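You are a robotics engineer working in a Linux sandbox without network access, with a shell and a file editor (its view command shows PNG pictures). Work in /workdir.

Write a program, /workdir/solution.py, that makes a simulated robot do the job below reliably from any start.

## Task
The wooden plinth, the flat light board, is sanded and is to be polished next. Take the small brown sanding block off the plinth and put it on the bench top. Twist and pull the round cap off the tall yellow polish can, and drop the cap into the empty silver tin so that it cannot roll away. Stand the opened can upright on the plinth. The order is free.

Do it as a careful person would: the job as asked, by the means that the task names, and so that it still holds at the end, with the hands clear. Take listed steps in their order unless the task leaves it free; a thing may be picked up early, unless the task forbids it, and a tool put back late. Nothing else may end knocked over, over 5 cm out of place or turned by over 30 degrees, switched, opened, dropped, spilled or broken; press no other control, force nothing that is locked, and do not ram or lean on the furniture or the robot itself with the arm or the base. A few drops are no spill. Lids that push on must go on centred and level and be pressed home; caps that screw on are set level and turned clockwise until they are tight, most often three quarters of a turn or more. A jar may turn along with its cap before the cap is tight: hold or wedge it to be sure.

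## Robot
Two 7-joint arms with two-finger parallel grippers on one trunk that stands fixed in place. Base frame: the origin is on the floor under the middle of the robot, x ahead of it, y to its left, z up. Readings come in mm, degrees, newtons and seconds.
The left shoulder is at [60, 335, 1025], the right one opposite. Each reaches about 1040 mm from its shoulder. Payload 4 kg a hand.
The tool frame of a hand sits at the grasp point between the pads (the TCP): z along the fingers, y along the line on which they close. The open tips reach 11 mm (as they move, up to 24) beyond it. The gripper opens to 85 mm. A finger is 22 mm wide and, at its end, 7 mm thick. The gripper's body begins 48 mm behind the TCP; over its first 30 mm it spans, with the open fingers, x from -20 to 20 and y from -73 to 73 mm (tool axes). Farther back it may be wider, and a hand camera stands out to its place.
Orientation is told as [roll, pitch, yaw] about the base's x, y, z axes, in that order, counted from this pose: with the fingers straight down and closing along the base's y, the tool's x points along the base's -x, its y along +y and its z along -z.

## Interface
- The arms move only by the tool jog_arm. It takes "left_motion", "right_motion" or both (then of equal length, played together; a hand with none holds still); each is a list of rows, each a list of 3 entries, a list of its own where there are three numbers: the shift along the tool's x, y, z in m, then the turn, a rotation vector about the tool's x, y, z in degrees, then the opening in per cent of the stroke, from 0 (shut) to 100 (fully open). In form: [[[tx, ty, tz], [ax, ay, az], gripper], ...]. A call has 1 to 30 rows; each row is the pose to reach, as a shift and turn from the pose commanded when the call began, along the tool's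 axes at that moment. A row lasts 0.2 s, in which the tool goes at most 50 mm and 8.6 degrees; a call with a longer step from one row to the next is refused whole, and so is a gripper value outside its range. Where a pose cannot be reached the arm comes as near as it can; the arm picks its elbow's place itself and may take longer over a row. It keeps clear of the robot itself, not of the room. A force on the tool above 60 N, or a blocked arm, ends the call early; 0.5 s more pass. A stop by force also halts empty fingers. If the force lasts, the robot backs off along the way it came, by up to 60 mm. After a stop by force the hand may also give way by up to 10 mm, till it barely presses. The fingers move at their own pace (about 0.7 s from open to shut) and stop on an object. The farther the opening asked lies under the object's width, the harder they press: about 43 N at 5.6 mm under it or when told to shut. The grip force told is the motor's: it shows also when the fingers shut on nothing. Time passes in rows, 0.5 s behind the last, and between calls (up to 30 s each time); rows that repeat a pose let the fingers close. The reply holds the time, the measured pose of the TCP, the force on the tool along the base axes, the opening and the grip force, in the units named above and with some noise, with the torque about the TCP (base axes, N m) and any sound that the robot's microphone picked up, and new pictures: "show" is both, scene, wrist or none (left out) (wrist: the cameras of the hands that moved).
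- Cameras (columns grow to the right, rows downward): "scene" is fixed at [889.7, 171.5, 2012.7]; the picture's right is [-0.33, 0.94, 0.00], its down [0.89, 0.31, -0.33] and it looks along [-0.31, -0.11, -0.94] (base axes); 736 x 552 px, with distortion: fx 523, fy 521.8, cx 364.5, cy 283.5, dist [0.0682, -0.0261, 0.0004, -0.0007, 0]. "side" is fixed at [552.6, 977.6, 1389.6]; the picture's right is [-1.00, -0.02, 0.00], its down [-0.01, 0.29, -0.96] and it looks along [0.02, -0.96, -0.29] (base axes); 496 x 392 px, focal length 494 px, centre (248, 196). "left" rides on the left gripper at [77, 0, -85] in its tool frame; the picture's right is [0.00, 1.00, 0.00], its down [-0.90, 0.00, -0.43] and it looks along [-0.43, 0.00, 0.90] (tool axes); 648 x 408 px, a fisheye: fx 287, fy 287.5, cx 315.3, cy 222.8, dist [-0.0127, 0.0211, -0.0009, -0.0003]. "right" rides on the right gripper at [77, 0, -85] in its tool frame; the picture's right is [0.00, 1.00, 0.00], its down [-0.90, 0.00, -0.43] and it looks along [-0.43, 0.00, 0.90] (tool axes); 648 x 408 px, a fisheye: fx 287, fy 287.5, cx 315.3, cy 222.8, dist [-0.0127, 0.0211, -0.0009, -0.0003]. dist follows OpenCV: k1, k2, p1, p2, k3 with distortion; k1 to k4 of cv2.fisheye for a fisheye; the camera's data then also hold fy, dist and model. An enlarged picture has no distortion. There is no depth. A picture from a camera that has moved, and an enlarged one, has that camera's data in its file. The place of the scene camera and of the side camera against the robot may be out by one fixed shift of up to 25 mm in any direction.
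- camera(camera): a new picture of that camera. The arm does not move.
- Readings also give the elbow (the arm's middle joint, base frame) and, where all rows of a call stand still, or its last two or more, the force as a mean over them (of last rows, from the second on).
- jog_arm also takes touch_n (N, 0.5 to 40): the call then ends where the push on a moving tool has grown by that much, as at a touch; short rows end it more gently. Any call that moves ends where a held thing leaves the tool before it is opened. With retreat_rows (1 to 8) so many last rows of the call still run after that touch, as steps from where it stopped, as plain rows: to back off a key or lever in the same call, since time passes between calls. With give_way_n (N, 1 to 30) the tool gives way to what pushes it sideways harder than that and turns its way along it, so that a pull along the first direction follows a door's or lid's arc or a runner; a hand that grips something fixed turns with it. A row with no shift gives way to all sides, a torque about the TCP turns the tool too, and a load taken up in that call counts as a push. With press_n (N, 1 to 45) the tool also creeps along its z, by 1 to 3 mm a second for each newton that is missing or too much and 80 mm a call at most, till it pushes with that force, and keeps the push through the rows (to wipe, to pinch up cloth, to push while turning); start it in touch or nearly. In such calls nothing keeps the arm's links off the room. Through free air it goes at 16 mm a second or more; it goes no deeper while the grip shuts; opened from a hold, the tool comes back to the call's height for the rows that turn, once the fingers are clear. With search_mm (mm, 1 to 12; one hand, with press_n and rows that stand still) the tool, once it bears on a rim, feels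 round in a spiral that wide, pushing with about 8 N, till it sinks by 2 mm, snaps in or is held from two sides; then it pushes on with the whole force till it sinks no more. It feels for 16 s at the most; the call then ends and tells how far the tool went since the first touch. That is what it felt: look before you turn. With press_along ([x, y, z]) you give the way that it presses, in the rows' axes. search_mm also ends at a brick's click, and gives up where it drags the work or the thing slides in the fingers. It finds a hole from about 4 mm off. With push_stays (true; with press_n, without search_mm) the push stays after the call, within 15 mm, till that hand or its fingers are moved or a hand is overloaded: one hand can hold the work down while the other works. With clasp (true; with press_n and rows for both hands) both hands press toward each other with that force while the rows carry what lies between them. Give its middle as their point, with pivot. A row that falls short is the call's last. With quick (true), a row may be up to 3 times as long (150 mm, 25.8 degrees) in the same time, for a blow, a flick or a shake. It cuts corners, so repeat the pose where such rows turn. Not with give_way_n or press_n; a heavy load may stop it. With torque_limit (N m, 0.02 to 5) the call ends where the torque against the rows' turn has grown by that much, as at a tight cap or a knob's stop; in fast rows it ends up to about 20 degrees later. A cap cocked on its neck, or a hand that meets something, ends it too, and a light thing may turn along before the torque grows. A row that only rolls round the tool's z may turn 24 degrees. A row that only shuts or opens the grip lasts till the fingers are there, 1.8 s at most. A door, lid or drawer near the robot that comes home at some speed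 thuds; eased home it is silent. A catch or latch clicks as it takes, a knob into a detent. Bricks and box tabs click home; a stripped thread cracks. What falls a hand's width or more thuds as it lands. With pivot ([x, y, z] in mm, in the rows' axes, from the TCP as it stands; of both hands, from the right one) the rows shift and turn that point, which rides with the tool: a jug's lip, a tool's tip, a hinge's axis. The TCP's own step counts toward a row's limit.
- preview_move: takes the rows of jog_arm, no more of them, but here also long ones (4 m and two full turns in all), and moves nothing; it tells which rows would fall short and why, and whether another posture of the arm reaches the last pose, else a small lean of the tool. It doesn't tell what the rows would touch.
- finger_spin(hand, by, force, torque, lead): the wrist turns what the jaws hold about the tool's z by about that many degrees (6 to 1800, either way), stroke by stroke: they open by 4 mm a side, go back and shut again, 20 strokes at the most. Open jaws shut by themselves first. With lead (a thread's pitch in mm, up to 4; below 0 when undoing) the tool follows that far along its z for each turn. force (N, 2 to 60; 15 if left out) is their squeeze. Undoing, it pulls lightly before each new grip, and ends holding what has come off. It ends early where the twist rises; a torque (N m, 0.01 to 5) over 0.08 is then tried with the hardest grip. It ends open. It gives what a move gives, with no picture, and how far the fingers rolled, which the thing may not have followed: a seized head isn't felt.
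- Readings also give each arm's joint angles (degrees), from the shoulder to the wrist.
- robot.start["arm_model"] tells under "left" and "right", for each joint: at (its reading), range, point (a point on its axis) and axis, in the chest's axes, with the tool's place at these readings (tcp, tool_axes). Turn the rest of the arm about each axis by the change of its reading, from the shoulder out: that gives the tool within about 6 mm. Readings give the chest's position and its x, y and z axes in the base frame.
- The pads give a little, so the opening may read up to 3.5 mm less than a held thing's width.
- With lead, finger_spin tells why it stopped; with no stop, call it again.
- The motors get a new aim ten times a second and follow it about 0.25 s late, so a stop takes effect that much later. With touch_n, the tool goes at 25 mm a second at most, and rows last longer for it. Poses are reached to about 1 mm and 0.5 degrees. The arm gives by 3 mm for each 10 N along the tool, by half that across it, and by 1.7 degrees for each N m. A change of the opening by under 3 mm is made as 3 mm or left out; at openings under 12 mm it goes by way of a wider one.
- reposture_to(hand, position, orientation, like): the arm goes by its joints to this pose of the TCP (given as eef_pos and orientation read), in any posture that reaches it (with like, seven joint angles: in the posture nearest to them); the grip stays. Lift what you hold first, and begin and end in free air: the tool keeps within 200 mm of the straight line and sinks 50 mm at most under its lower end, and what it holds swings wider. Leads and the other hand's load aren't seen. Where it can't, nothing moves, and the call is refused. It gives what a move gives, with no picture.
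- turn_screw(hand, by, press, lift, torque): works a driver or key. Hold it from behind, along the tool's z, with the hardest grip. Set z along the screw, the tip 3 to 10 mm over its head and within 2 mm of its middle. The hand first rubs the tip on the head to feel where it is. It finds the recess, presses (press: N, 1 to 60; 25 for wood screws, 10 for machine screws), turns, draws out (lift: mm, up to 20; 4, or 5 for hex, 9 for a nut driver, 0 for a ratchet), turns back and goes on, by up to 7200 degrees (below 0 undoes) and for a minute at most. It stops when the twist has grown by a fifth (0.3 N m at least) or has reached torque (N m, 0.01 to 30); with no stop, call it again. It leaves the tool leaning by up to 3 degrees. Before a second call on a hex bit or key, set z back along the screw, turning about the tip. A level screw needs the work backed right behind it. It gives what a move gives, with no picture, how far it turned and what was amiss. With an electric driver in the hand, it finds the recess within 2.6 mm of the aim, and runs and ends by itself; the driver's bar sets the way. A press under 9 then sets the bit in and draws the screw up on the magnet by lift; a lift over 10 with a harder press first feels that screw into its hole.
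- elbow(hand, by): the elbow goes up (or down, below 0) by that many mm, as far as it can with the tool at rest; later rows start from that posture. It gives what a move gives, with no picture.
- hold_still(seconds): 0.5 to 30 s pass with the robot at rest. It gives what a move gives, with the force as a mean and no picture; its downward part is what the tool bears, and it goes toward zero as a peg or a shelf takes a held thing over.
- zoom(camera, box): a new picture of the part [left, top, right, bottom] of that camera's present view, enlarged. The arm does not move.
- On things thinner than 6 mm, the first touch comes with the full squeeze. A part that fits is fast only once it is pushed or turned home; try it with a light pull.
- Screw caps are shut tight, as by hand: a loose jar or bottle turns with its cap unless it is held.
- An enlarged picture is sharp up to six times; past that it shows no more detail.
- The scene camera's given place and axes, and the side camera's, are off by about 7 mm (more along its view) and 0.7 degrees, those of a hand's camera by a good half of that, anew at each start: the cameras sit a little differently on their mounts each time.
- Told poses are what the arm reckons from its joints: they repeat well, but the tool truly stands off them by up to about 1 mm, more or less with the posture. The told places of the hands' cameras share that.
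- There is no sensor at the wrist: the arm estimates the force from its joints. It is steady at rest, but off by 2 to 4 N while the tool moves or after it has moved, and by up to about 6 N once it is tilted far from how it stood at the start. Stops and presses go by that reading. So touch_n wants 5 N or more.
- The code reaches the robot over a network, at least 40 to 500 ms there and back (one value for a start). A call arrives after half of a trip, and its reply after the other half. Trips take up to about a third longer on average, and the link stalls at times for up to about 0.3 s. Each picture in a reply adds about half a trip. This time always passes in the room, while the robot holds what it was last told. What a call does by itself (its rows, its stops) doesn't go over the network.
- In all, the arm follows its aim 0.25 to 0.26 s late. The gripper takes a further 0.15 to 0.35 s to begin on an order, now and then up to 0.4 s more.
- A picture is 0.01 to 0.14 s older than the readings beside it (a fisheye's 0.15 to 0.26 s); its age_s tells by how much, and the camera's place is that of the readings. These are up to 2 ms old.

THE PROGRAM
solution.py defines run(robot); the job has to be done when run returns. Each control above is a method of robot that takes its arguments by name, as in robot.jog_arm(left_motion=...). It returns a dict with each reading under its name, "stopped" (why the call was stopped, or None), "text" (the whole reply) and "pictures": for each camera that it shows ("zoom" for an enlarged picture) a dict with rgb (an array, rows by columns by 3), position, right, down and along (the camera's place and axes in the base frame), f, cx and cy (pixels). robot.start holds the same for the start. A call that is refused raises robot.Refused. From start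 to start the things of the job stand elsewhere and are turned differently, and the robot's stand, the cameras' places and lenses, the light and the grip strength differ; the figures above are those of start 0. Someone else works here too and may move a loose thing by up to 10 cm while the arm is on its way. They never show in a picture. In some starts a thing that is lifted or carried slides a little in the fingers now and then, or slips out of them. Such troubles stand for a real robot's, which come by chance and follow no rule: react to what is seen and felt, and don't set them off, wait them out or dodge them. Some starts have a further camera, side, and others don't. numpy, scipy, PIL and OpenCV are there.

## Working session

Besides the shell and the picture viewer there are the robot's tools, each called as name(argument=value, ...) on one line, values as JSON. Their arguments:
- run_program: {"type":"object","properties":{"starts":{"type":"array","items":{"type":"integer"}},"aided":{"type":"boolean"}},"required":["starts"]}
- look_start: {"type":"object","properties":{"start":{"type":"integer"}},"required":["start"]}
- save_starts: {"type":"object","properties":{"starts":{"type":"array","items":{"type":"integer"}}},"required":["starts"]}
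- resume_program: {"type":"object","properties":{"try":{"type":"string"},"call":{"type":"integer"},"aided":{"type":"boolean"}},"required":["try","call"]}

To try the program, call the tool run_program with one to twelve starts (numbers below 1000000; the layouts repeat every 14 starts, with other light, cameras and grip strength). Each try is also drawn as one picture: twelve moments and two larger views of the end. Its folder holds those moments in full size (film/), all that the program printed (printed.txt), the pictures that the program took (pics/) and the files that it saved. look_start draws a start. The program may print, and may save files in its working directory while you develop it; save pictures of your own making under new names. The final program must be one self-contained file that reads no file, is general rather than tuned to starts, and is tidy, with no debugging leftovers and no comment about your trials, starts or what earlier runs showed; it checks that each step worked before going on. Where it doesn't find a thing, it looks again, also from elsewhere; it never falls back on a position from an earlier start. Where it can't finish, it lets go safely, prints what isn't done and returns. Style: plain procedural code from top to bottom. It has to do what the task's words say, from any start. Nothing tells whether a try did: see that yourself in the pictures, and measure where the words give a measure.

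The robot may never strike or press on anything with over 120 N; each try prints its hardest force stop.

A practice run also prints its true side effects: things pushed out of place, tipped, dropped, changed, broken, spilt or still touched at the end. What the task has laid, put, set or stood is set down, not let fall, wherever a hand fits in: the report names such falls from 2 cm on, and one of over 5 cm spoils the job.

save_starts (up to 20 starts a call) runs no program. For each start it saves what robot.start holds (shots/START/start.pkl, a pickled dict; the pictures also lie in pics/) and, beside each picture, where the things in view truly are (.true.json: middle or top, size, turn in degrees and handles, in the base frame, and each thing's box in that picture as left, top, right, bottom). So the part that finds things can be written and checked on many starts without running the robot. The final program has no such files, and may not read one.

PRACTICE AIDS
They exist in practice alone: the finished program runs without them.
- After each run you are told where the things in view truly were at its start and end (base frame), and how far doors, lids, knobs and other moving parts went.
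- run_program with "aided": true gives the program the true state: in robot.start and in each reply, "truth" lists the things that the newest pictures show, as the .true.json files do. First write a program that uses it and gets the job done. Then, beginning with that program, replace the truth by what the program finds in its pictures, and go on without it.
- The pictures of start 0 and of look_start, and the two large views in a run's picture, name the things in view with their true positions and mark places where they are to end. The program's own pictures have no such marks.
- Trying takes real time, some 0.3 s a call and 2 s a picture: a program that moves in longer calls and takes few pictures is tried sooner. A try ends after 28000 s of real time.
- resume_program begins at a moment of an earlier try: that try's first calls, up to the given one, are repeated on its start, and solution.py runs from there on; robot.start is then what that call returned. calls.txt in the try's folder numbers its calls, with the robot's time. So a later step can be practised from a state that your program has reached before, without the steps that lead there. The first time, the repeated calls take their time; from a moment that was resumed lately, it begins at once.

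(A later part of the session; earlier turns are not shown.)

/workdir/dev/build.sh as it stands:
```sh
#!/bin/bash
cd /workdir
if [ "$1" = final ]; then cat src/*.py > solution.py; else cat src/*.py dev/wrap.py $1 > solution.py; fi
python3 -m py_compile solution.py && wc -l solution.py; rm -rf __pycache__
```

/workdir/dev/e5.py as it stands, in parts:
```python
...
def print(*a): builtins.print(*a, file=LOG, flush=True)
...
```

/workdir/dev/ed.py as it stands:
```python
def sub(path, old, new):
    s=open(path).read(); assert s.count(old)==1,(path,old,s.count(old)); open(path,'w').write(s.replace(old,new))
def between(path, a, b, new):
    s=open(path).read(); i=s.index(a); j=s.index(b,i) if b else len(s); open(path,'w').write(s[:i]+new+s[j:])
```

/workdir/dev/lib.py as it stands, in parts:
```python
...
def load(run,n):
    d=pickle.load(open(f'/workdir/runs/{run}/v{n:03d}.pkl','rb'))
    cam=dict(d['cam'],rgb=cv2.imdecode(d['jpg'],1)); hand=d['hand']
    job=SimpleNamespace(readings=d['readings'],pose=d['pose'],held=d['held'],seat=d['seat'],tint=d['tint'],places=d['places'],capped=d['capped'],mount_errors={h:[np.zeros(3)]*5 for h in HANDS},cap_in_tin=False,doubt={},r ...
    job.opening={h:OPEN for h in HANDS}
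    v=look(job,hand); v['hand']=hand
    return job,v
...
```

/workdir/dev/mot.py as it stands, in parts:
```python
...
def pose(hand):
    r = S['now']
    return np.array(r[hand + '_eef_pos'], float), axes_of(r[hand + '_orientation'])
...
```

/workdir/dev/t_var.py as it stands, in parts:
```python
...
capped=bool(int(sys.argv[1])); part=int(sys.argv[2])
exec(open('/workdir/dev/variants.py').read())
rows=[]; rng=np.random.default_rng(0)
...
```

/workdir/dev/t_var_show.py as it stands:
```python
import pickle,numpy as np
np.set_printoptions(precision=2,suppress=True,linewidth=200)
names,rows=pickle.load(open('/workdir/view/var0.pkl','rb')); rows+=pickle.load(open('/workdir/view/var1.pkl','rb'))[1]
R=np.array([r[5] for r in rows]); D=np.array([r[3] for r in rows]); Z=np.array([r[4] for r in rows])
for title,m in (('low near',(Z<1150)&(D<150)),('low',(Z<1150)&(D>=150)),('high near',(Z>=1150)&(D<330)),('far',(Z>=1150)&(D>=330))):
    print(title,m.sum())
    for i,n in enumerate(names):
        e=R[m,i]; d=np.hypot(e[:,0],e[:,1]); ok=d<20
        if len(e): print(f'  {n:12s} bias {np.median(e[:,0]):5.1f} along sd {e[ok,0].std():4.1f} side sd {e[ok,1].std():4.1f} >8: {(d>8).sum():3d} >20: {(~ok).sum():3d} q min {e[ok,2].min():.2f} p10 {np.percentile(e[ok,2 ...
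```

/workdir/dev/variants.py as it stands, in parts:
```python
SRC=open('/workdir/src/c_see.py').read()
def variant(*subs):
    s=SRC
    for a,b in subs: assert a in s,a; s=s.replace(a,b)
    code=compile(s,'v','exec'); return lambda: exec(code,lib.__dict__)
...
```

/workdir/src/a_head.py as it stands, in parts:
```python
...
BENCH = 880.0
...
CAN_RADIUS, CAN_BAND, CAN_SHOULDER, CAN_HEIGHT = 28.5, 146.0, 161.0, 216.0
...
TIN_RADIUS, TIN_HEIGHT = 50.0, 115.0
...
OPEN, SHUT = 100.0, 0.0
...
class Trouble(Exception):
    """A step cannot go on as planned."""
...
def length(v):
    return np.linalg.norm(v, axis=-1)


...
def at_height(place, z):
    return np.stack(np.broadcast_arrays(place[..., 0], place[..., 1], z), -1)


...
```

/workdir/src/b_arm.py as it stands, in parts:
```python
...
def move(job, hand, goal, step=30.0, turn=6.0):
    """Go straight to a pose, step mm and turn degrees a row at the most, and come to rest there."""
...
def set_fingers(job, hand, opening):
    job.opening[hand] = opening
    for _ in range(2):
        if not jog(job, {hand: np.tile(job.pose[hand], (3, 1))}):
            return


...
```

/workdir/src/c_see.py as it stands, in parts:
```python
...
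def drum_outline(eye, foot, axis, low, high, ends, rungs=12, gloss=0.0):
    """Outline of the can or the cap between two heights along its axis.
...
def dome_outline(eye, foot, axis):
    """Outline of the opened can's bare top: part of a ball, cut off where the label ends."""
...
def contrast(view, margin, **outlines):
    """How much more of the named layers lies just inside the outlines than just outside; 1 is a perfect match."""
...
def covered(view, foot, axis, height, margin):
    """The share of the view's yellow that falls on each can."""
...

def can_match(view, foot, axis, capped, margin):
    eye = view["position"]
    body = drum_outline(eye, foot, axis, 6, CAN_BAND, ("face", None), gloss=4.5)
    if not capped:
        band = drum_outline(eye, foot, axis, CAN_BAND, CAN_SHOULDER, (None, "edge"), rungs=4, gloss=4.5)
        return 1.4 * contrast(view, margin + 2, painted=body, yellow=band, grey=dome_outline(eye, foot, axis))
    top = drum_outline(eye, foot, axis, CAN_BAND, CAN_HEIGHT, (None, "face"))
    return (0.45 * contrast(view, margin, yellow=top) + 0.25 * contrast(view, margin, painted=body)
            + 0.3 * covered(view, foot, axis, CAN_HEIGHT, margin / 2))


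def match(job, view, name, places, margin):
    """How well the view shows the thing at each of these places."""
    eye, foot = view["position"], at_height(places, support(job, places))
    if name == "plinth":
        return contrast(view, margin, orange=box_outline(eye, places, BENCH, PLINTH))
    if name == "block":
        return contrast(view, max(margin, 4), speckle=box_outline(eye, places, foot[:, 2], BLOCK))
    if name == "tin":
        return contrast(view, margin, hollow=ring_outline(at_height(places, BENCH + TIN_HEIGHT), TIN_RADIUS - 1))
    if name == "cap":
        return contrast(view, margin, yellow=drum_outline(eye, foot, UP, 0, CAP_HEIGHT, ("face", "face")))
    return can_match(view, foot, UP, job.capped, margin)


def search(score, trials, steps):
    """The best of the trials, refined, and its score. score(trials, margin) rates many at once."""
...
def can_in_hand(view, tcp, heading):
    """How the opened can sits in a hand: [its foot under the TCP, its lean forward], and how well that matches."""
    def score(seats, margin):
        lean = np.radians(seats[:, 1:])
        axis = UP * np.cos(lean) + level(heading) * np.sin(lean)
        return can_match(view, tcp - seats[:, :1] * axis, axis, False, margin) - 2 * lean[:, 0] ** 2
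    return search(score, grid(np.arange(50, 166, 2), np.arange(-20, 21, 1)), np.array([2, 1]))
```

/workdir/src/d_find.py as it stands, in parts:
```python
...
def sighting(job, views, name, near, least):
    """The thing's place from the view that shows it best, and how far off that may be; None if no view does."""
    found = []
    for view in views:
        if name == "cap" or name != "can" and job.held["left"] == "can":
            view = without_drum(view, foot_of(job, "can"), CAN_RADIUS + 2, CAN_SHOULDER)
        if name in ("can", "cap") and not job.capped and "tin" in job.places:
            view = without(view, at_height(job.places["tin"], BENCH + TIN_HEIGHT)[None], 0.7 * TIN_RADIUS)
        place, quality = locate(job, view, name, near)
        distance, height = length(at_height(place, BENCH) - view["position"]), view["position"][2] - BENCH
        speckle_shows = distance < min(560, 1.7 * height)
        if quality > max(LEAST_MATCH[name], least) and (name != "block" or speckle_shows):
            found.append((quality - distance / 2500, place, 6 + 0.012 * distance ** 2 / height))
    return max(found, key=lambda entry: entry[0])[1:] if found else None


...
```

```bash
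cd /workdir && python3 - <<'E'
import sys; sys.path.insert(0,'dev')
from ed import *
between('src/c_see.py','def can_match','def match(','''def can_match(view, foot, axis, capped, margin):
    eye = view["position"]
    body = drum_outline(eye, foot, axis, 6, CAN_BAND, ("face", None), gloss=4.5)
    if capped:
        top = drum_outline(eye, foot, axis, CAN_BAND, CAN_HEIGHT, (None, "face"))
        return (0.45 * contrast(view, margin, yellow=top) + 0.25 * contrast(view, margin, painted=body)
                + 0.3 * covered(view, foot, axis, CAN_HEIGHT, margin / 2))
    band = drum_outline(eye, foot, axis, CAN_BAND, CAN_SHOULDER, (None, "edge"), rungs=4, gloss=4.5)
    whole = contrast(view, margin + 2, painted=body, yellow=band, grey=dome_outline(eye, foot, axis))
    if eye[2] > BENCH + CAN_HEIGHT + 50:
        return 1.4 * whole
    # From the side, only the can's foot and its width tell how far away it is.
    sole = drum_outline(eye, foot, axis, 5, 12, ("face", None), rungs=1)
    return (0.85 * whole + 0.2 * contrast(view, margin + 2, painted=sole)
            + 0.2 * covered(view, foot, axis, CAN_SHOULDER, margin / 2))


''')
sub('src/d_find.py','''        if name in ("can", "cap") and not job.capped and "tin" in job.places:
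''','''        height = view["position"][2] - BENCH
        if name in ("can", "cap") and not job.capped and "tin" in job.places and height > 2 * TIN_HEIGHT:
''')
sub('src/d_find.py','''        distance, height = length(at_height(place, BENCH) - view["position"]), view["position"][2] - BENCH
''','''        distance = length(at_height(place, BENCH) - view["position"])
''')
s=open('dev/variants.py').read()
open('dev/variants.py','w').write(s[:s.index('PX=')]+"VARIANTS={'now':variant()}\n")
E
(python3 dev/t_var.py 0 0 & python3 dev/t_var.py 0 1; wait); python3 dev/t_var_show.py;  (python3 dev/t_var.py 1 0 & python3 dev/t_var.py 1 1; wait); python3 dev/t_var_show.py
cat > dev/t_hand.py <<'E'
import sys; sys.path.insert(0,'/workdir/dev')
from lib import *
for run in sorted(glob.glob('/workdir/runs/009_*')+glob.glob('/workdir/runs/01[0-9]_*')):
    run=run.split('/')[-1]; L=open(f'/workdir/runs/{run}/log.txt').read(); E=[]; odd=[]
    for n,z,t in re.findall(r'\. v(\d+) in hand .*\((\d+), (\d+)\)',L):
        job,v=load(run,int(n)); s,q=can_in_hand(v,job.pose['left'][:3],job.pose['left'][3]); E.append((s[0]-int(z),s[1],q))
        if int(z)>74: odd.append((int(z),int(t),*s.round().astype(int).tolist(),round(q,2)))
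    if E: E=np.array(E); print(run,len(E),'min',E.min(0).round(2).tolist(),'max',E.max(0).round(2).tolist(),odd[:5])
E
python3 dev/t_hand.py
```

```text
low near 45
  now          bias   3.1 along sd  2.1 side sd  1.4 >8:   0 >20:   0 q min 0.68 p10 0.71 med 0.86 []
low 50
  now          bias   2.6 along sd  2.1 side sd  1.6 >8:   1 >20:   0 q min 0.77 p10 0.81 med 0.89 []
high near 40
  now          bias   4.1 along sd  2.5 side sd  2.3 >8:   7 >20:   0 q min 0.50 p10 0.55 med 0.61 []
far 77
  now          bias   3.9 along sd  5.5 side sd  4.0 >8:  25 >20:   1 q min 0.29 p10 0.45 med 0.57 ['1_start29:106']
low near 88
  now          bias   0.9 along sd  1.2 side sd  1.1 >8:   5 >20:   5 q min 0.50 p10 0.54 med 0.63 ['1_start29:12', '1_start43:12', '0_start29:12']
low 143
  now          bias   0.6 along sd  2.5 side sd  2.0 >8:  42 >20:  39 q min 0.02 p10 0.42 med 0.60 ['0_start28:8', '0_start28:10', '0_start28:12']
high near 121
  now          bias   1.6 along sd  2.4 side sd  2.1 >8:   6 >20:   5 q min 0.04 p10 0.73 med 0.80 ['0_start34:4', '1_start36:4', '1_start40:4']
far 73
  now          bias   4.3 along sd  6.0 side sd  3.8 >8:  29 >20:   3 q min 0.71 p10 0.74 med 0.80 ['0_start28:4', '0_start41:1', '1_start41:1']
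009_start16 16 min [-8.0, -5.19, 0.63] max [3.26, 3.14, 0.85] [(115, 0, 107, -5, 0.63), (76, 0, 76, 2, 0.72), (75, 0, 77, 2, 0.76), (75, 0, 75, 0, 0.75), (76, 0, 76, 1, 0.77)]
009_start17 12 min [2.26, -0.31, 0.63] max [4.38, 5.38, 0.74] []
009_start19 12 min [1.0, 1.31, 0.73] max [2.76, 3.5, 0.77] []
009_start20 14 min [-5.26, -6.94, 0.66] max [4.76, 5.12, 0.78] []
009_start21 19 min [2.74, 0.74, 0.6] max [5.76, 4.13, 0.66] [(75, 0, 80, 3, 0.63), (75, 0, 80, 3, 0.63), (75, 0, 80, 3, 0.63), (75, 0, 79, 3, 0.64), (75, 0, 79, 1, 0.6)]
009_start22 14 min [-7.74, -2.12, 0.66] max [1.5, 1.88, 0.9] [(112, 0, 104, -2, 0.66)]
009_start23 12 min [1.88, 2.2, 0.75] max [3.74, 3.5, 0.85] []
009_start24 12 min [-0.74, -0.94, 0.76] max [1.5, 2.06, 0.87] []
009_start26 22 min [1.02, 1.37, 0.77] max [3.38, 3.26, 0.82] []
009_start27 10 min [-0.26, -0.69, 0.7] max [1.38, 1.64, 0.76] []
010_start28 16 min [-1.48, -0.36, 0.72] max [1.86, 1.43, 0.79] []
010_start30 12 min [0.5, -1.18, 0.8] max [1.62, 1.56, 0.89] []
010_start34 14 min [0.26, 1.44, 0.79] max [3.38, 2.63, 0.88] []
010_start35 19 min [0.5, -1.31, 0.63] max [5.24, 4.76, 0.68] []
010_start37 13 min [-1.64, -2.31, 0.68] max [1.4, -0.62, 0.77] [(79, 1, 79, -2, 0.69), (79, 1, 78, -2, 0.68)]
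010_start38 12 min [-0.24, 0.32, 0.8] max [3.12, 1.64, 0.9] []
010_start39 17 min [0.5, -1.49, 0.66] max [2.74, 3.3, 0.76] []
010_start41 12 min [1.62, 0.56, 0.68] max [3.0, 1.8, 0.74] []
010_start43 27 min [-5.48, -5.68, 0.64] max [4.88, 2.75, 0.76] []
011_start29 20 min [-1.36, -2.25, 0.66] max [2.36, 1.8, 0.78] []
011_start31 12 min [0.88, -2.24, 0.6] max [4.24, 6.26, 0.65] []
011_start32 14 min [1.12, -0.26, 0.75] max [3.12, 2.14, 0.79] []
011_start33 13 min [-9.62, -2.87, 0.6] max [-3.62, 1.88, 0.67] []
011_start36 12 min [-9.38, -13.44, 0.65] max [2.76, 7.63, 0.77] []
011_start40 25 min [-6.86, -4.0, 0.63] max [4.86, 2.74, 0.82] [(76, 0, 75, 0, 0.77), (76, 0, 79, 3, 0.74), (75, 0, 77, 0, 0.75), (75, 0, 78, 0, 0.76), (75, 0, 78, 2, 0.78)]
011_start41 10 min [0.64, 0.8, 0.64] max [2.86, 1.56, 0.72] []
011_start43 20 min [2.12, -2.13, 0.69] max [6.0, 0.62, 0.77] []
```

```bash
cd /workdir && python3 - <<'E'
import pickle,numpy as np
names,rows=pickle.load(open('/workdir/view/var0.pkl','rb')); rows+=pickle.load(open('/workdir/view/var1.pkl','rb'))[1]
for r in rows:
    a,s,q=r[5][0]
    if np.hypot(a,s)>12 and q>0.4 and r[3]<450: print(r[:3],round(r[3]),round(r[4]),round(a),round(s),round(q,2))
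print(sorted((round(r[5][0][2],2),r[0][2:],r[1]) for r in rows if r[4]<1150 and r[3]<230 and np.hypot(*r[5][0][:2])<8)[:8])
E
for s in 36 40; do grep -E "in hand|^> stand|^ *!! " runs/011_start$s/log.txt | sed 's/ *\. //; s/in hand//' | tr '\n' '|' | cut -c1-1500; echo; done
```

```text
('010_start37', 6, 'l') 264 1147 -104 -20 0.49
('010_start37', 16, 'l') 277 1147 -130 -17 0.53
('010_start37', 18, 'l') 276 1126 -116 -18 0.44
('010_start39', 6, 'l') 291 1139 -155 -13 0.51
('011_start29', 12, 'l') 136 1082 -66 -19 0.42
('011_start32', 10, 'l') 159 1096 -81 20 0.44
('011_start32', 28, 'r') 404 1435 12 5 0.85
('011_start43', 12, 'l') 131 1083 -55 13 0.42
('010_start29', 12, 'l') 135 1080 -45 -14 0.4
('010_start32', 10, 'l') 159 1096 -73 20 0.41
('010_start32', 28, 'r') 407 1435 11 5 0.85
('010_start38', 8, 'l') 168 1119 -95 -24 0.47
('010_start38', 14, 'l') 147 1122 -21 -1 0.41
('010_start43', 12, 'l') 130 1083 -50 -15 0.41
('011_start41', 28, 'r') 397 1435 11 6 0.74
[(0.42, '0_start30', 12), (0.5, '0_start41', 39), (0.5, '1_start29', 10), (0.51, '0_start29', 10), (0.51, '1_start41', 37), (0.52, '0_start43', 10), (0.53, '0_start41', 37), (0.53, '1_start39', 39)]
> stand_can [] t 175.3|v60  [70.9 -0.1] q 0.85 (70, 0)|v61  [71.4 -1.4] q 0.84 (70, 0)|v63  [72.7  6.6] q 0.82 (71, 0)|v65  [72.9  0.1] q 0.90 (70, 0)|v67  [71.4  7.1] q 0.84 (70, 0)|v69  [73.4  0.8] q 0.90 (71, 0)|v71  [71.5  6.6] q 0.81 (71, 0)|v73  [72.  -0.9] q 0.86 (71, 0)|v75  [72.6 -0.1] q 0.95 (71, 0)|v77  [73.5 -1.5] q 0.93 (72, 0)|v79  [72.8 -1.1] q 0.88 (73, 0)|v81  [73.5 -0.9] q 0.88 (72, 0)|

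> stand_can [] t 228.0|v66  [73.5  0.1] q 0.98 (70, 0)|v67  [72.9 -1.2] q 0.99 (71, 0)|v69  [71.6 -1.2] q 0.97 (70, 0)|v71  [74.4  0.8] q 0.99 (71, 0)|v73  [73.4 -0.4] q 0.93 (71, 0)|v75  [75.4  0.6] q 0.95 (76, 0)|v77  [78.3  1.1] q 0.91 (76, 0)|v79  [77.  -0.2] q 0.92 (75, 0)|v81  [77.4 -0.1] q 0.92 (75, 0)|v83  [78.   0.6] q 0.96 (75, 0)|v85  [77.3 -0.4] q 0.94 (75, 0)|v87  [77.7 -0.6] q 0.95 (76, 0)|v89  [110.8   1.4] q 0.70 (115, 0)|  !! stand_can Trouble('the can has slid in the fingers')|> stand_can [] t 301.6|v103  [74.4  1.6] q 0.98 (70, 0)|v104  [108.4  -3.9] q 0.73 (115, 1)|  !! stand_can Trouble('the can has slid in the fingers')|> stand_can [] t 348.6|v118  [74.6  2.1] q 0.97 (70, 0)|v119  [75.4  2.2] q 1.01 (71, 0)|v121  [74.6  2.2] q 0.99 (70, 0)|v123  [74.4  1.6] q 0.97 (70, 0)|v125  [74.5  2.1] q 0.99 (71, 0)|v127  [72.5  1.9] q 0.97 (70, 0)|v129  [72.1  0.1] q 1.02 (71, 0)|v131  [72.9  0.1] q 1.01 (70, 0)|v133  [72.3  2.2] q 1.01 (70, 0)|v135  [74.  -0.1] q 1.00 (70, 0)|
```

```bash
cd /workdir && python3 - <<'E'
import sys; sys.path.insert(0,'dev')
from ed import *
between('src/c_see.py','def can_match','def match(','''def can_match(view, foot, axis, capped, margin):
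    """How well the view shows each can. From the side, only its sole and its width tell how far away it is."""
    eye = view["position"]
    body = drum_outline(eye, foot, axis, 6, CAN_BAND, ("face", None), gloss=4.5)
    from_side = eye[2] < BENCH + CAN_HEIGHT + 50
    sole = from_side and contrast(view, margin + 2, painted=drum_outline(eye, foot, axis, 5, 12, ("face", None), 1))
    if capped:
        top = drum_outline(eye, foot, axis, CAN_BAND, CAN_HEIGHT, (None, "face"))
        return (0.45 * contrast(view, margin, yellow=top) + 0.25 * contrast(view, margin, painted=body)
                + 0.1 * sole + 0.3 * covered(view, foot, axis, CAN_HEIGHT, margin / 2))
    band = drum_outline(eye, foot, axis, CAN_BAND, CAN_SHOULDER, (None, "edge"), rungs=4, gloss=4.5)
    whole = contrast(view, margin + 2, painted=body, yellow=band, grey=dome_outline(eye, foot, axis))
    if from_side:
        return 0.85 * whole + 0.2 * sole + 0.2 * covered(view, foot, axis, CAN_SHOULDER, margin / 2)
    return 1.4 * whole


''')
sub('src/c_see.py','- 2 * lean[:, 0] ** 2','- 3.5 * lean[:, 0] ** 2')
E
(python3 dev/t_var.py 1 0 & python3 dev/t_var.py 1 1; wait); python3 - <<'E'
import pickle,numpy as np
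names,rows=pickle.load(open('/workdir/view/var0.pkl','rb')); rows+=pickle.load(open('/workdir/view/var1.pkl','rb'))[1]
print(max(r[5][0][2] for r in rows if np.hypot(*r[5][0][:2])>20 and r[3]<450))
print(sorted((round(r[5][0][2],2),r[0][2:],r[1]) for r in rows if r[4]<1150 and r[3]<230 and np.hypot(*r[5][0][:2])<8)[:8])
E
python3 dev/t_hand.py | cut -c1-75 | tail -9
cat > dev/replans.py <<'E'
import sys,glob,re
for run in sorted(glob.glob(f'/workdir/runs/{sys.argv[1]}_*')):
    if len(sys.argv)>2 and run.split('start')[-1] not in sys.argv[2:]: continue
    L=open(run+'/log.txt').read()
    for h,n,b in re.findall(r"^ +> approach \['(\w)\w+', '(\w+)'\].*?\n((?:   .*\n)*)",L,re.M):
        parts=re.split(r' *> plan_.*\n',b)[1:]
        for p in parts[:-1]:
            looks=re.split(r' *(?:jog|swing) .*\n',p); looks=[x for x in looks[1:] if '. v' in x]
            print(run.split('/')[-1],h,n,'plan',p.split('\n')[0].strip(),'stop',len(looks)-1)
            for x in looks[-2:]: print('     ',' | '.join(re.sub(r'\s+',' ',l.strip()[2:]) for l in dict.fromkeys(x.split('\n')) if '. v' in l and (float(re.search(r'q (\S+)',l)[1])>0.7 or f'{h} {n}' in l)))
E
python3 dev/replans.py 011 31 32 36 41 | cut -c1-420
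```

```text
0.5335081205076101
[(0.38, '0_start38', 10), (0.44, '0_start32', 12), (0.45, '0_start29', 12), (0.45, '1_start32', 12), (0.46, '1_start29', 12), (0.5, '0_start30', 12), (0.51, '0_start32', 8), (0.52, '0_start41', 39)]
010_start43 27 min [-5.48, -4.86, 0.64] max [4.88, 2.74, 0.76] []
011_start29 20 min [-1.36, -2.19, 0.66] max [2.36, 2.36, 0.78] []
011_start31 12 min [-1.12, -2.36, 0.57] max [4.24, 5.88, 0.65] []
011_start32 14 min [1.0, 0.31, 0.75] max [3.0, 2.14, 0.79] []
011_start33 13 min [-9.72, -2.86, 0.6] max [-3.62, 1.88, 0.67] []
011_start36 12 min [0.26, -1.38, 0.63] max [3.0, 7.44, 0.73] []
011_start40 25 min [-4.38, -2.69, 0.62] max [4.86, 2.74, 0.82] [(76, 0, 75,
011_start41 10 min [0.64, 0.56, 0.64] max [2.86, 1.56, 0.71] []
011_start43 20 min [2.12, -2.13, 0.68] max [6.0, 0.62, 0.77] []
011_start31 l can plan = [ 617.2 -244.8  950.   -46.1   15. ] stop 0
      v45r plinth [828. -49.7 0. ] q 0.95 err [8. 2.3 0. ] | v44l can [ 610.3 -254. 0. ] q 0.62 err [ 1.3 -4. 0. ]
011_start32 l can plan = [589.4 -68.6 950.  -57.3  15. ] stop 0
      v30r plinth [776.5 229.5 -0.7] q 0.78 err [ 6.5 15.5 -0.7] | v29l can [590.9 -83. 0. ] q 0.80 err [ 1.9 -2. 0. ] | v30r can [589.4 -68.6 0. ] q 0.85 err [ 0.4 12.4 0. ] | v29l tin [ 619.8 -257.6 0. ] q 0.81 err [ 2.8 -5.6 0. ]
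011_start36 r can plan = [ 645.3  -87.5 1072.   -37.1   55. ] stop 0
      v27l plinth [879.9 51. 0.7] q 0.89 err [1.9 1. 0.7] | v28r plinth [887. 51. 0.] q 0.88 err [9. 1. 0.] | v28r tin [ 818. -343.8 0. ] q 0.83 err [ 7. -7.8 0. ] | v28r can [646.9 -90. 0. ] q 0.82 err [ 1.9 -3. 0. ]
011_start36 r tin plan = [ 818.  -344.7 1052.    39.3   55. ] stop 0
      v35l plinth [879.6 50.8 0.7] q 0.90 err [1.6 0.8 0.7] | v36r plinth [881.2 64.3 0.7] q 0.86 err [ 3.2 14.3 0.7] | v36r tin [ 815.5 -333.3 0. ] q 0.69 err [4.5 2.7 0. ]
011_start36 l can plan = [648.  -73.8 950.  -34.8  15. ] stop 0
      v48l plinth [880.4 51.8 0. ] q 0.96 err [2.4 1.8 0. ] | v49r plinth [890.9 64.7 0.7] q 0.79 err [12.9 14.7 0.7] | v48l can [644. -85.9 0. ] q 0.69 err [ 2. -0.9 0. ]
011_start41 r can plan = [ 606.4  -99.4 1072.   -46.7   50. ] stop 1
      v40r plinth [793.6 54.5 0. ] q 0.96 err [8.6 4.5 0. ] | v40r tin [ 625.6 -243.5 0. ] q 0.73 err [3.6 0.5 0. ] | v40r can [609.4 -97.5 0. ] q 0.82 err [2.4 1.5 0. ]
      v42r plinth [794.6 54.6 0. ] q 0.92 err [9.6 4.6 0. ] | v42r tin [ 625.6 -244. 0. ] q 0.79 err [ 3.6 -0. 0. ] | v42r can [608.9 -98.3 0. ] q 0.79 err [1.9 0.7 0. ]
011_start41 l can plan = [609.7 -86.3 950.  -52.5  15. ] stop 0
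      v60l plinth [784.9 46. -0.7] q 0.82 err [-0.1 -4. -0.7] | v61r plinth [792.9 61.5 0. ] q 0.79 err [ 7.9 11.5 0. ] | v60l can [604.3 -99.8 0. ] q 0.64 err [-0.7 -3.8 0. ]
011_start41 l can plan = [604.3 -99.8 950.  -48.6  15. ] stop 4
      v68l plinth [776.9 48. 0. ] q 0.79 err [-8.1 -2. -0. ] | v69r plinth [792.9 61.6 0. ] q 0.80 err [ 7.9 11.6 -0. ] | v68l can [605.2 -95. 0. ] q 0.82 err [0.2 1. 0. ]
      v70l plinth [775.8 47.5 0. ] q 0.82 err [-9.2 -2.5 0. ] | v71r plinth [791.9 61.6 0. ] q 0.83 err [ 6.9 11.6 0. ] | v70l can [606.3 -98.1 0. ] q 0.72 err [ 1.3 -2.1 0. ] | v70l can [ 679.4 -149.8 0. ] q 0.64 err [ 74.4 -53.8 0. ]
011_start41 l can plan = [ 679.4 -149.8  950.   -63.1   15. ] stop 0
      v73r plinth [791.8 61.5 0. ] q 0.79 err [ 6.8 11.5 0. ] | v72l can [ 601.9 -103.8 0. ] q 0.60 err [-3.1 -7.8 0. ]
```

```bash
cd /workdir && cat > dev/hook_cap.py <<'E'
_pt = plan_tin
def plan_tin(job, hand, name):
    if not _S.get('once'):
        _S['once'] = True
        mode = int(job.robot.start['left_eef_pos'][0] * 10) % 2
        print('hook mode', mode)
        if mode: raise Trouble('test')
        way = _pt(job, hand, name); move(job, hand, (job.pose[hand] + way[0]) / 2 + [0, 0, 10, 0, 0]); set_fingers(job, hand, 80.0); set_fingers(job, hand, 95.0); set_fingers(job, hand, SHUT)
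    return _pt(job, hand, name)
E
dev/build.sh dev/hook_cap.py
```

```text
1174 solution.py
```

run_program(starts=[28,31,33,35,36,37], aided=true)

```text
start 28: the program ran to its end; ended at 563 s after 353 calls; force stops 0; side effects: polish/cap on the floor; picture: runs/012_start28/film.png
truly, at the start (base frame, mm): small sanding block middle [820.0, 110.0, 920.0], turned 180.0 degrees; side bench top top [838.0, -370.0, 880.0], turned -90.0 degrees; furniture polish can middle [568.0, -172.0, 977.0], turned 99.0 degrees; lid middle [568.0, -172.0, 1070.0], turned 99.0 degrees; quench tin middle [850.0, -258.0, 937.0], turned 132.0 degrees; wooden plinth middle [820.0, 110.0, 892.0], turned 180.0 degrees; vice screw bar middle [458.0, 370.0, 926.0], turned to -0.0 degrees (shut 0.0, open 200.0); vice jaw middle [533.0, 370.0, 950.0], slid to -0.0 (shut 0.0, open 80.0)
truly, at the end (base frame, mm): small sanding block middle [813.0, 243.0, 895.0], turned -155.0 degrees; side bench top top [838.0, -370.0, 880.0], turned -90.0 degrees; furniture polish can middle [828.0, 111.0, 1002.0], turned 162.0 degrees; lid middle [739.0, 446.0, 29.0], turned 119.0 degrees; quench tin middle [850.0, -258.0, 937.0], turned 132.0 degrees; wooden plinth middle [820.0, 110.0, 892.0], turned 180.0 degrees; vice jaw middle [533.0, 370.0, 950.0], slid to -0.0 (shut 0.0, open 80.0); vice screw bar middle [458.0, 370.0, 926.0], turned to -0.0 degrees (shut 0.0, open 200.0)
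truly, parts that move: vice screw bar turns from 0 (shut) to 200 (open) degrees: -0 at the start, -0 to -0 on the way, -0 at the end; vice jaw slides from 0 (shut) to 80 (open) mm: -0 at the start, -0 to -0 on the way, -0 at the end; left side bench drawer slides from 0 (shut) to 385 (open) mm: 0 at the start, 0 to 0 on the way, 0 at the end; bench grinder wheels turns from 0 (shut) to 180 (open) degrees: 0 at the start, 0 to 0 on the way, 0 at the end; bench grinder switch turns from -7 (shut) to 7 (open) degrees: -7 at the start, -7 to -7 on the way, -7 at the end
hook mode 1
open_can: test
survey: the right hand stopped in row 7 (right hand): the held thing left the tool; the commanded pose is now the measured one
fetch_cap: the left hand stopped in row 6 (left hand): the held thing left the tool; the commanded pose is now the measured one
stand_can: the can has slid in the fingers
fetch_cap: there is no room to bring the cap to the tin
fetch_cap: there is no room to bring the cap to the tin
fetch_cap: the cap is nowhere to be seen
fetch_cap: the cap is nowhere to be seen
Done: the block is on the bench top
Done: the cap is off the can
NOT done: the cap is in the tin
Done: the can stands on the plinth

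start 31: the program ran to its end; ended at 262 s after 190 calls; force stops 0; side effects: none; picture: runs/012_start31/film.png
truly, at the start (base frame, mm): small sanding block middle [820.0, -52.0, 920.0], turned -180.0 degrees; side bench top top [838.0, -320.0, 880.0], turned -90.0 degrees; furniture polish can middle [613.0, -252.0, 977.0], turned 76.0 degrees; lid middle [613.0, -252.0, 1070.0], turned 76.0 degrees; quench tin middle [711.0, -404.0, 937.0], turned 51.0 degrees; wooden plinth middle [820.0, -52.0, 892.0], turned -180.0 degrees; vice screw bar middle [458.0, 420.0, 926.0], turned to -0.0 degrees (shut 0.0, open 200.0); vice jaw middle [533.0, 420.0, 950.0], slid to -0.0 (shut 0.0, open 80.0)
truly, at the end (base frame, mm): small sanding block middle [728.0, 120.0, 895.0], turned -179.0 degrees; side bench top top [838.0, -320.0, 880.0], turned -90.0 degrees; furniture polish can middle [823.0, -52.0, 1002.0], turned 92.0 degrees; lid middle [721.0, -405.0, 912.0], turned -96.0 degrees; quench tin middle [712.0, -404.0, 937.0], turned 51.0 degrees; wooden plinth middle [820.0, -52.0, 892.0], turned -180.0 degrees; vice jaw middle [533.0, 420.0, 950.0], slid to -0.0 (shut 0.0, open 80.0); vice screw bar middle [458.0, 420.0, 926.0], turned to -0.0 degrees (shut 0.0, open 200.0)
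truly, parts that move: vice screw bar turns from 0 (shut) to 200 (open) degrees: -0 at the start, -0 to -0 on the way, -0 at the end; vice jaw slides from 0 (shut) to 80 (open) mm: -0 at the start, -0 to -0 on the way, -0 at the end; bench grinder switch turns from -7 (shut) to 7 (open) degrees: -7 at the start, -7 to -7 on the way, -7 at the end; bench grinder wheels turns from 0 (shut) to 180 (open) degrees: 0 at the start, 0 to 0 on the way, 0 at the end
hook mode 0
open_can: the cap is not in the right hand
Done: the block is on the bench top
Done: the cap is off the can
Done: the cap is in the tin
Done: the can stands on the plinth

start 33: the program ran to its end; ended at 615 s after 539 calls; force stops 0; side effects: none; picture: runs/012_start33/film.png
truly, at the start (base frame, mm): small sanding block middle [870.0, -34.0, 920.0], turned 180.0 degrees; side bench top top [888.0, -320.0, 880.0], turned -90.0 degrees; furniture polish can middle [609.0, -110.0, 977.0], turned 13.0 degrees; lid middle [609.0, -110.0, 1070.0], turned 13.0 degrees; quench tin middle [669.0, -494.0, 937.0], turned 61.0 degrees; wooden plinth middle [870.0, -34.0, 892.0], turned 180.0 degrees
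truly, at the end (base frame, mm): small sanding block middle [742.0, 134.0, 895.0], turned -180.0 degrees; side bench top top [888.0, -320.0, 880.0], turned -90.0 degrees; furniture polish can middle [874.0, -36.0, 1002.0], turned 39.0 degrees; lid middle [691.0, -286.0, 906.0], turned 132.0 degrees; quench tin middle [669.0, -494.0, 937.0], turned 61.0 degrees; wooden plinth middle [870.0, -34.0, 892.0], turned 180.0 degrees; vice screw bar middle [508.0, 420.0, 926.0], turned to -0.0 degrees (shut 0.0, open 200.0); vice jaw middle [583.0, 420.0, 950.0], slid to -0.0 (shut 0.0, open 80.0)
truly, parts that move: vice screw bar turns from 0 (shut) to 200 (open) degrees: -0 at the start, -0 to -0 on the way, -0 at the end; vice jaw slides from 0 (shut) to 80 (open) mm: -0 at the start, -0 to -0 on the way, -0 at the end; left side bench drawer slides from 0 (shut) to 385 (open) mm: 0 at the start, 0 to 0 on the way, 0 at the end; right side bench drawer slides from 0 (shut) to 385 (open) mm: 0 at the start, 0 to 0 on the way, 0 at the end; bench grinder switch turns from -7 (shut) to 7 (open) degrees: -7 at the start, -7 to -7 on the way, -7 at the end
hook mode 0
open_can: the cap is not in the right hand
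fetch_cap: the cap is not where the right hand goes for it
fetch_cap: the cap is not where the right hand goes for it
fetch_cap: the cap is not where the right hand goes for it
fetch_cap: the cap is not where the right hand goes for it
fetch_cap: the cap is not where the right hand goes for it
Done: the block is on the bench top
Done: the cap is off the can
NOT done: the cap is in the tin
Done: the can stands on the plinth

start 35: the program ran to its end; ended at 750 s after 512 calls; force stops 0; side effects: none; picture: runs/012_start35/film.png
truly, at the start (base frame, mm): small sanding block middle [820.0, 202.0, 920.0], turned 180.0 degrees; side bench top top [838.0, -370.0, 880.0], turned -90.0 degrees; furniture polish can middle [659.0, -119.0, 977.0], turned 110.0 degrees; lid middle [659.0, -119.0, 1070.0], turned 110.0 degrees; quench tin middle [661.0, -267.0, 937.0], turned 36.0 degrees; wooden plinth middle [820.0, 202.0, 892.0], turned 180.0 degrees; vice screw bar middle [458.0, 370.0, 926.0], turned to -0.0 degrees (shut 0.0, open 200.0); vice jaw middle [533.0, 370.0, 950.0], slid to -0.0 (shut 0.0, open 80.0); water jug middle [678.0, -458.0, 985.0], turned -150.0 degrees
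truly, at the end (base frame, mm): small sanding block middle [814.0, 36.0, 895.0], turned 155.0 degrees; side bench top top [838.0, -370.0, 880.0], turned -90.0 degrees; furniture polish can middle [824.0, 200.0, 1002.0], turned -170.0 degrees; lid middle [671.0, -277.0, 910.0], turned 124.0 degrees; quench tin middle [661.0, -267.0, 937.0], turned 36.0 degrees; wooden plinth middle [820.0, 202.0, 892.0], turned 180.0 degrees; vice jaw middle [533.0, 370.0, 950.0], slid to -0.0 (shut 0.0, open 80.0); vice screw bar middle [458.0, 370.0, 926.0], turned to -0.0 degrees (shut 0.0, open 200.0); water jug middle [678.0, -458.0, 985.0], turned -150.0 degrees
truly, parts that move: vice screw bar turns from 0 (shut) to 200 (open) degrees: -0 at the start, -0 to -0 on the way, -0 at the end; vice jaw slides from 0 (shut) to 80 (open) mm: -0 at the start, -0 to -0 on the way, -0 at the end
hook mode 1
open_can: test
fetch_cap: the cap is not where the left hand goes for it
fetch_cap: the cap is not where the left hand goes for it
fetch_cap: the cap is not where the left hand goes for it
fetch_cap: the cap is not where the left hand goes for it
Done: the block is on the bench top
Done: the cap is off the can
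Done: the cap is in the tin
Done: the can stands on the plinth

start 36: the program ran to its end; ended at 319 s after 213 calls; force stops 0; side effects: none; picture: runs/012_start36/film.png
truly, at the start (base frame, mm): small sanding block middle [878.0, 50.0, 920.0], turned -180.0 degrees; side bench top top [838.0, -370.0, 880.0], turned -90.0 degrees; furniture polish can middle [645.0, -86.0, 977.0], turned -96.0 degrees; lid middle [645.0, -86.0, 1070.0], turned -96.0 degrees; quench tin middle [811.0, -336.0, 937.0], turned 128.0 degrees; wooden plinth middle [878.0, 50.0, 892.0], turned -180.0 degrees; vice screw bar middle [458.0, 370.0, 926.0], turned to -0.0 degrees (shut 0.0, open 200.0); vice jaw middle [533.0, 370.0, 950.0], slid to -0.0 (shut 0.0, open 80.0)
truly, at the end (base frame, mm): small sanding block middle [949.0, 221.0, 895.0], turned -177.0 degrees; furniture polish can middle [875.0, 52.0, 1002.0], turned -70.0 degrees; lid middle [823.0, -339.0, 910.0], turned -59.0 degrees; quench tin middle [811.0, -336.0, 937.0], turned 128.0 degrees; wooden plinth middle [878.0, 50.0, 892.0], turned -180.0 degrees; vice jaw middle [533.0, 370.0, 950.0], slid to -0.0 (shut 0.0, open 80.0); vice screw bar middle [458.0, 370.0, 926.0], turned to -0.0 degrees (shut 0.0, open 200.0)
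truly, parts that move: vice screw bar turns from 0 (shut) to 200 (open) degrees: -0 at the start, -0 to -0 on the way, -0 at the end; vice jaw slides from 0 (shut) to 80 (open) mm: -0 at the start, -0 to -0 on the way, -0 at the end; bench grinder wheels turns from 0 (shut) to 180 (open) degrees: 0 at the start, 0 to 0 on the way, 0 at the end; bench grinder switch turns from -7 (shut) to 7 (open) degrees: -7 at the start, -7 to -7 on the way, -7 at the end
hook mode 1
open_can: test
Done: the block is on the bench top
Done: the cap is off the can
Done: the cap is in the tin
Done: the can stands on the plinth

start 37: the program ran to its end; ended at 378 s after 254 calls; force stops 0; side effects: none; picture: runs/012_start37/film.png
truly, at the start (base frame, mm): small sanding block middle [770.0, 48.0, 920.0], turned 180.0 degrees; side bench top top [788.0, -320.0, 880.0], turned -90.0 degrees; furniture polish can middle [692.0, -214.0, 977.0], turned -130.0 degrees; lid middle [692.0, -214.0, 1070.0], turned -130.0 degrees; quench tin middle [722.0, -365.0, 937.0], turned -153.0 degrees; wooden plinth middle [770.0, 48.0, 892.0], turned 180.0 degrees
truly, at the end (base frame, mm): small sanding block middle [737.0, 241.0, 895.0], turned -179.0 degrees; side bench top top [788.0, -320.0, 880.0], turned -90.0 degrees; furniture polish can middle [772.0, 51.0, 1002.0], turned -135.0 degrees; lid middle [722.0, -360.0, 913.0], turned -84.0 degrees; quench tin middle [722.0, -365.0, 937.0], turned -153.0 degrees; wooden plinth middle [770.0, 48.0, 892.0], turned 180.0 degrees; vice jaw middle [483.0, 420.0, 950.0], slid to -0.0 (shut 0.0, open 80.0); vice screw bar middle [408.0, 420.0, 926.0], turned to -0.0 degrees (shut 0.0, open 200.0)
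truly, parts that move: vice jaw slides from 0 (shut) to 80 (open) mm: -0 at the start, -0 to -0 on the way, -0 at the end; vice screw bar turns from 0 (shut) to 200 (open) degrees: -0 at the start, -0 to -0 on the way, -0 at the end; bench grinder switch turns from -7 (shut) to 7 (open) degrees: -7 at the start, -7 to -7 on the way, -7 at the end; bench grinder wheels turns from 0 (shut) to 180 (open) degrees: 0 at the start, 0 to 0 on the way, 0 at the end
hook mode 0
open_can: the cap is not in the right hand
fetch_cap: there is no room to take the cap
stand_can: the can has slid in the fingers
stand_can: the can has slid in the fingers
Done: the block is on the bench top
Done: the cap is off the can
Done: the cap is in the tin
Done: the can stands on the plinth
```

```bash
cd /workdir && awk '/> twist_and_pull/{c++} c>=1' runs/012_start28/log.txt | grep -E "^ *(jog|swing|!!|> (fetch|stand|set_down|plan_bench)|=.*\]\]|\. v[0-9]+. cap)" | sed -E 's/ err \[[^]]*\] F/ F/; s/ q \[[^]]*\]//; s/ like \[[^]]*\]//; s/ el [0-9]+//' | cut -c1-130 | awk '/> stand/{s=1} /> fetch/{s=0} !s' | head -90
```

```text
    jog r [ 566.4 -175.3 1072.    -7.3   55. ] n 16 F [2.5, 3.6, 0.2] w 56.0 t 110.5 
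    jog l [ 566.4 -173.9  948.   -44.5   15. ] n 4 F [-2.6, -3.9, -1.2] w 56.0 t 112.0 
    jog r [ 566.4 -175.3 1076.    -6.6   55. ] n 4 F [2.6, 3.5, -3.0] w 56.0 t 112.0 
    jog l [ 566.4 -173.9  946.   -44.5   15. ] n 4 F [-3.1, -5.2, 3.8] w 56.0 t 113.4 
    jog r [ 566.4 -175.3 1080.    -5.9   55. ] n 4 F [2.6, 3.7, -7.5] w 56.0 t 113.4 
    jog l [ 566.4 -173.9  944.   -44.5   15. ] n 4 F [-2.2, -5.3, 8.0] w 56.0 t 114.8 
    jog r [ 566.4 -175.3 1084.    -5.2   55. ] n 4 F [2.6, 3.7, -12.3] w 56.0 t 114.8 
    jog l [ 566.4 -173.9  942.   -44.5   15. ] n 4 F [-1.1, -1.7, 5.8] w 56.0 t 116.7  heard: pop
    jog r [ 566.4 -175.3 1088.    -4.5   55. ] n 4 F [1.3, 0.3, 0.9] w 56.0 t 116.7  heard: pop
    jog l [ 566.4 -173.9  950.   -44.5   15. ] n 6 F [0.0, -1.5, -0.6] w 56.0 t 118.5 
    jog r [ 566.4 -175.3 1132.    -4.5   55. ] n 6 F [-0.4, 2.0, 0.5] w 56.0 t 118.5 
    jog r [ 566.4 -175.3 1132.    -4.5   55. ] n 2 F [-0.5, 2.0, 0.6] w 56.0 t 119.5 
      !! approach Trouble('test')
    !! drop_cap Trouble('test')
  !! open_can Trouble('test')
  jog r [ 566.4 -175.3 1137.    -4.5   55. ] n 2 F [-0.8, -0.2, 0.6] w 56.0 t 120.6 
  > plan_bench ['right'] t 120.6
    = [[ 675.7 -140.2 1137.    -4.5   55. ] [ 785.  -105.  1137.    -4.5   55. ]]
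  jog r [ 675.7 -140.2 1137.    -4.5   55. ] n 8 F [0.6, 1.2, 0.8] w 56.0 t 123.7 
  jog r [ 785.  -105.  1137.    -4.5   55. ] n 8 F [0.2, 1.2, 0.2] w 12.8 t 125.6 stopped in row 7 (right hand): the held thing le
  !! let_go Trouble('the right hand stopped in row 7 (right hand): the held thing left the tool; the commanded pose is now the mea
  jog r [ 769.7 -108.5 1138.8   -4.2   54.9] n 3 F [0.7, 0.0, 0.9] w 82.8 t 126.8 
  jog r [ 698.  -103.2 1241.1   -4.2   54.9] n 8 F [0.3, 1.3, 0.2] w 85.2 t 129.1 
  jog r [ 683.7 -102.2 1261.5   -4.2   54.9] n 3 F [0.2, 0.6, -0.2] w 85.2 t 130.3 
  swing r [ 410. -440. 1320.   12.   45.] t 135.4 
  > set_down ['left'] t 135.4
    jog l [ 566.4 -173.9  905.   -44.5   15. ] n 15 F [0.7, -0.4, -1.0] w 56.0 t 136.8 stopped in row 4 (left hand): the force on 
  jog l [ 566.4 -174.1  949.6  -44.7   15. ] n 3 F [0.5, -1.2, -1.7] w 85.2 t 138.6 
  jog l [477.6 -86.2 949.6 -44.7  15. ] n 8 F [0.3, -1.5, -1.8] w 85.2 t 140.9 
  jog l [ 459.8  -68.6 1200.   -44.7   15. ] n 14 F [0.5, -0.5, -2.6] w 85.2 t 144.3 
  swing l [ 410.  300. 1320.  -15.   45.] t 149.5 
> fetch_cap [] t 149.5
  swing r [ 739.7 -266.1 1200.     2.7   40. ] t 156.1 
    swing r [ 410. -440. 1320.   12.   45.] t 160.3 
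    swing l [ 654.3  -75.4 1200.   -16.    40. ] t 164.2 
    . v38l cap [827.2 -26.5   0. ] q 0.66 err [6.2 0.5 0. ]
    swing l [ 753.4   35.5 1200.   -40.    50. ] t 168.5 
    . v39l cap [823.8 -24.    0. ] q 0.62 err [2.8 3.  0. ]
    . v40r cap [838.7 -13.9   0. ] q 0.45 err [17.7 13.1  0. ]
    . v39l cap [823.8 -24.    0. ] q 0.62 err [2.8 3.  0. ]
    jog l [ 762.2   27.6 1003.8  -40.    50. ] n 11 F [0.9, -1.3, -1.4] w 85.2 t 172.3 
    . v41l cap [823.7 -30.9   0. ] q 0.59 err [ 2.7 -3.9  0. ]
    . v42r cap [839.3 -12.5   0. ] q 0.44 err [18.3 14.5  0. ]
    . v41l cap [824.7 -32.9   0. ] q 0.57 err [ 3.7 -5.9  0. ]
    jog l [775.4   8.4 984.6 -40.   50. ] n 3 F [0.9, -0.9, -2.4] w 85.2 t 174.5 
    . v43l cap [822.6 -27.9   0. ] q 0.72 err [ 1.6 -0.9  0. ]
    . v44r cap [838.7 -13.4   0. ] q 0.44 err [17.7 13.6  0. ]
    . v43l cap [823.1 -29.    0. ] q 0.73 err [ 2.1 -2.   0. ]
    jog l [788.7  -0.1 961.6 -40.   50. ] n 3 F [0.4, -1.4, -1.1] w 85.2 t 176.8 
    . v45l cap [822.1 -28.5   0. ] q 0.71 err [ 1.1 -1.5  0. ]
    . v46r cap [843.1 -25.    0. ] q 0.45 err [22.1  2.   0. ]
    . v45l cap [822.3 -28.5   0. ] q 0.71 err [ 1.3 -1.5  0. ]
    jog l [800.1  -9.9 942.5 -40.   50. ] n 3 F [0.1, -0.8, -1.6] w 85.2 t 178.9 
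    . v47l cap [817.9 -17.    0. ] q 0.39 err [-3.1 10.   0. ]
    . v48r cap [843.8 -25.    0. ] q 0.51 err [22.8  2.   0. ]
    . v47l cap [816.3 -21.1   0. ] q 0.39 err [-4.7  5.9  0. ]
    jog l [ 765.7   25.1 1003.8  -40.    50. ] n 5 F [0.5, -0.7, -2.4] w 85.2 t 181.5 
    jog l [ 753.4   35.5 1200.   -40.    50. ] n 11 F [0.5, -0.9, -2.6] w 85.2 t 184.4 
    swing l [ 748.4   33.5 1200.   -40.    50. ] t 185.2 
    . v49l cap [823.8 -24.6   0. ] q 0.60 err [2.8 2.4 0. ]
    . v50r cap [843.7 -25.1   0. ] q 0.44 err [22.7  1.9  0. ]
    . v49l cap [823.8 -24.6   0. ] q 0.60 err [2.8 2.4 0. ]
    jog l [ 762.2   27.1 1003.8  -40.    50. ] n 11 F [-1.0, -0.5, -0.7] w 85.2 t 189.0 
    . v51l cap [823.2 -30.5   0. ] q 0.60 err [ 2.2 -3.5  0. ]
    . v52r cap [838.8 -13.1   0. ] q 0.44 err [17.8 13.9  0. ]
    . v51l cap [823.2 -30.4   0. ] q 0.60 err [ 2.2 -3.4  0. ]
    jog l [774.   10.9 984.6 -40.   50. ] n 3 F [-0.6, -1.0, -1.8] w 85.2 t 191.2 
    . v53l cap [822.2 -27.9   0. ] q 0.71 err [ 1.2 -0.9  0. ]
    . v54r cap [843.2 -25.4   0. ] q 0.44 err [22.2  1.6  0. ]
    . v53l cap [822.2 -28.    0. ] q 0.71 err [ 1.2 -1.   0. ]
    jog l [787.7   0.9 961.6 -40.   50. ] n 3 F [2.1, -1.5, -1.3] w 85.2 t 193.4 
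    . v55l cap [822.1 -28.6   0. ] q 0.73 err [ 1.1 -1.6  0. ]
    . v56r cap [843.6 -25.1   0. ] q 0.44 err [22.6  1.9  0. ]
    . v55l cap [822.2 -28.6   0. ] q 0.73 err [ 1.2 -1.6  0. ]
    jog l [800.  -10.  942.5 -40.   50. ] n 3 F [0.2, -0.4, -2.0] w 85.2 t 195.5 
    . v57l cap [815.7 -23.7   0. ] q 0.42 err [-5.3  3.3  0. ]
    . v58r cap [828.2 -37.1   0. ] q 0.52 err [  7.2 -10.1   0. ]
    . v57l cap [815.8 -23.6   0. ] q 0.41 err [-5.2  3.4  0. ]
    jog l [815.8 -23.6 908.  -40.   50. ] n 5 F [-0.3, -0.8, -1.3] w 85.2 t 198.1 
  jog l [815.8 -23.6 908.  -40.   50. ] n 3 F [-0.4, -0.2, 2.4] w 66.8 t 199.9 
  jog l [ 815.8  -23.6 1137.   -40.    50. ] n 14 F [0.6, -1.2, -1.8] w 0.0 t 202.3 stopped in row 6 (left hand): the held thing l
  !! fetch_cap Trouble('the left hand stopped in row 6 (left hand): the held thing left the tool; the commanded pose is now the me
  jog l [ 815.6  -22.8 1005.8  -39.8   50.3] n 3 F [0.6, -1.3, -1.8] w 84.8 t 204.6 
  jog l [ 754.3   28.3 1102.   -39.8   50.3] n 8 F [0.9, -0.8, -2.2] w 84.8 t 206.8 
  jog l [ 742.    38.5 1200.   -39.8   50.3] n 6 F [0.3, -0.8, -2.2] w 84.8 t 208.8 
  swing l [ 410.  300. 1320.  -15.   45.] t 212.1 
> fetch_cap [] t 262.8
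  swing r [ 741.1 -270.8 1200.     2.5   40. ] t 269.2 
    swing r [ 410. -440. 1320.   12.   45.] t 273.3 
    swing l [ 698.5    3.5 1200.   -12.7   40. ] t 276.9 
```

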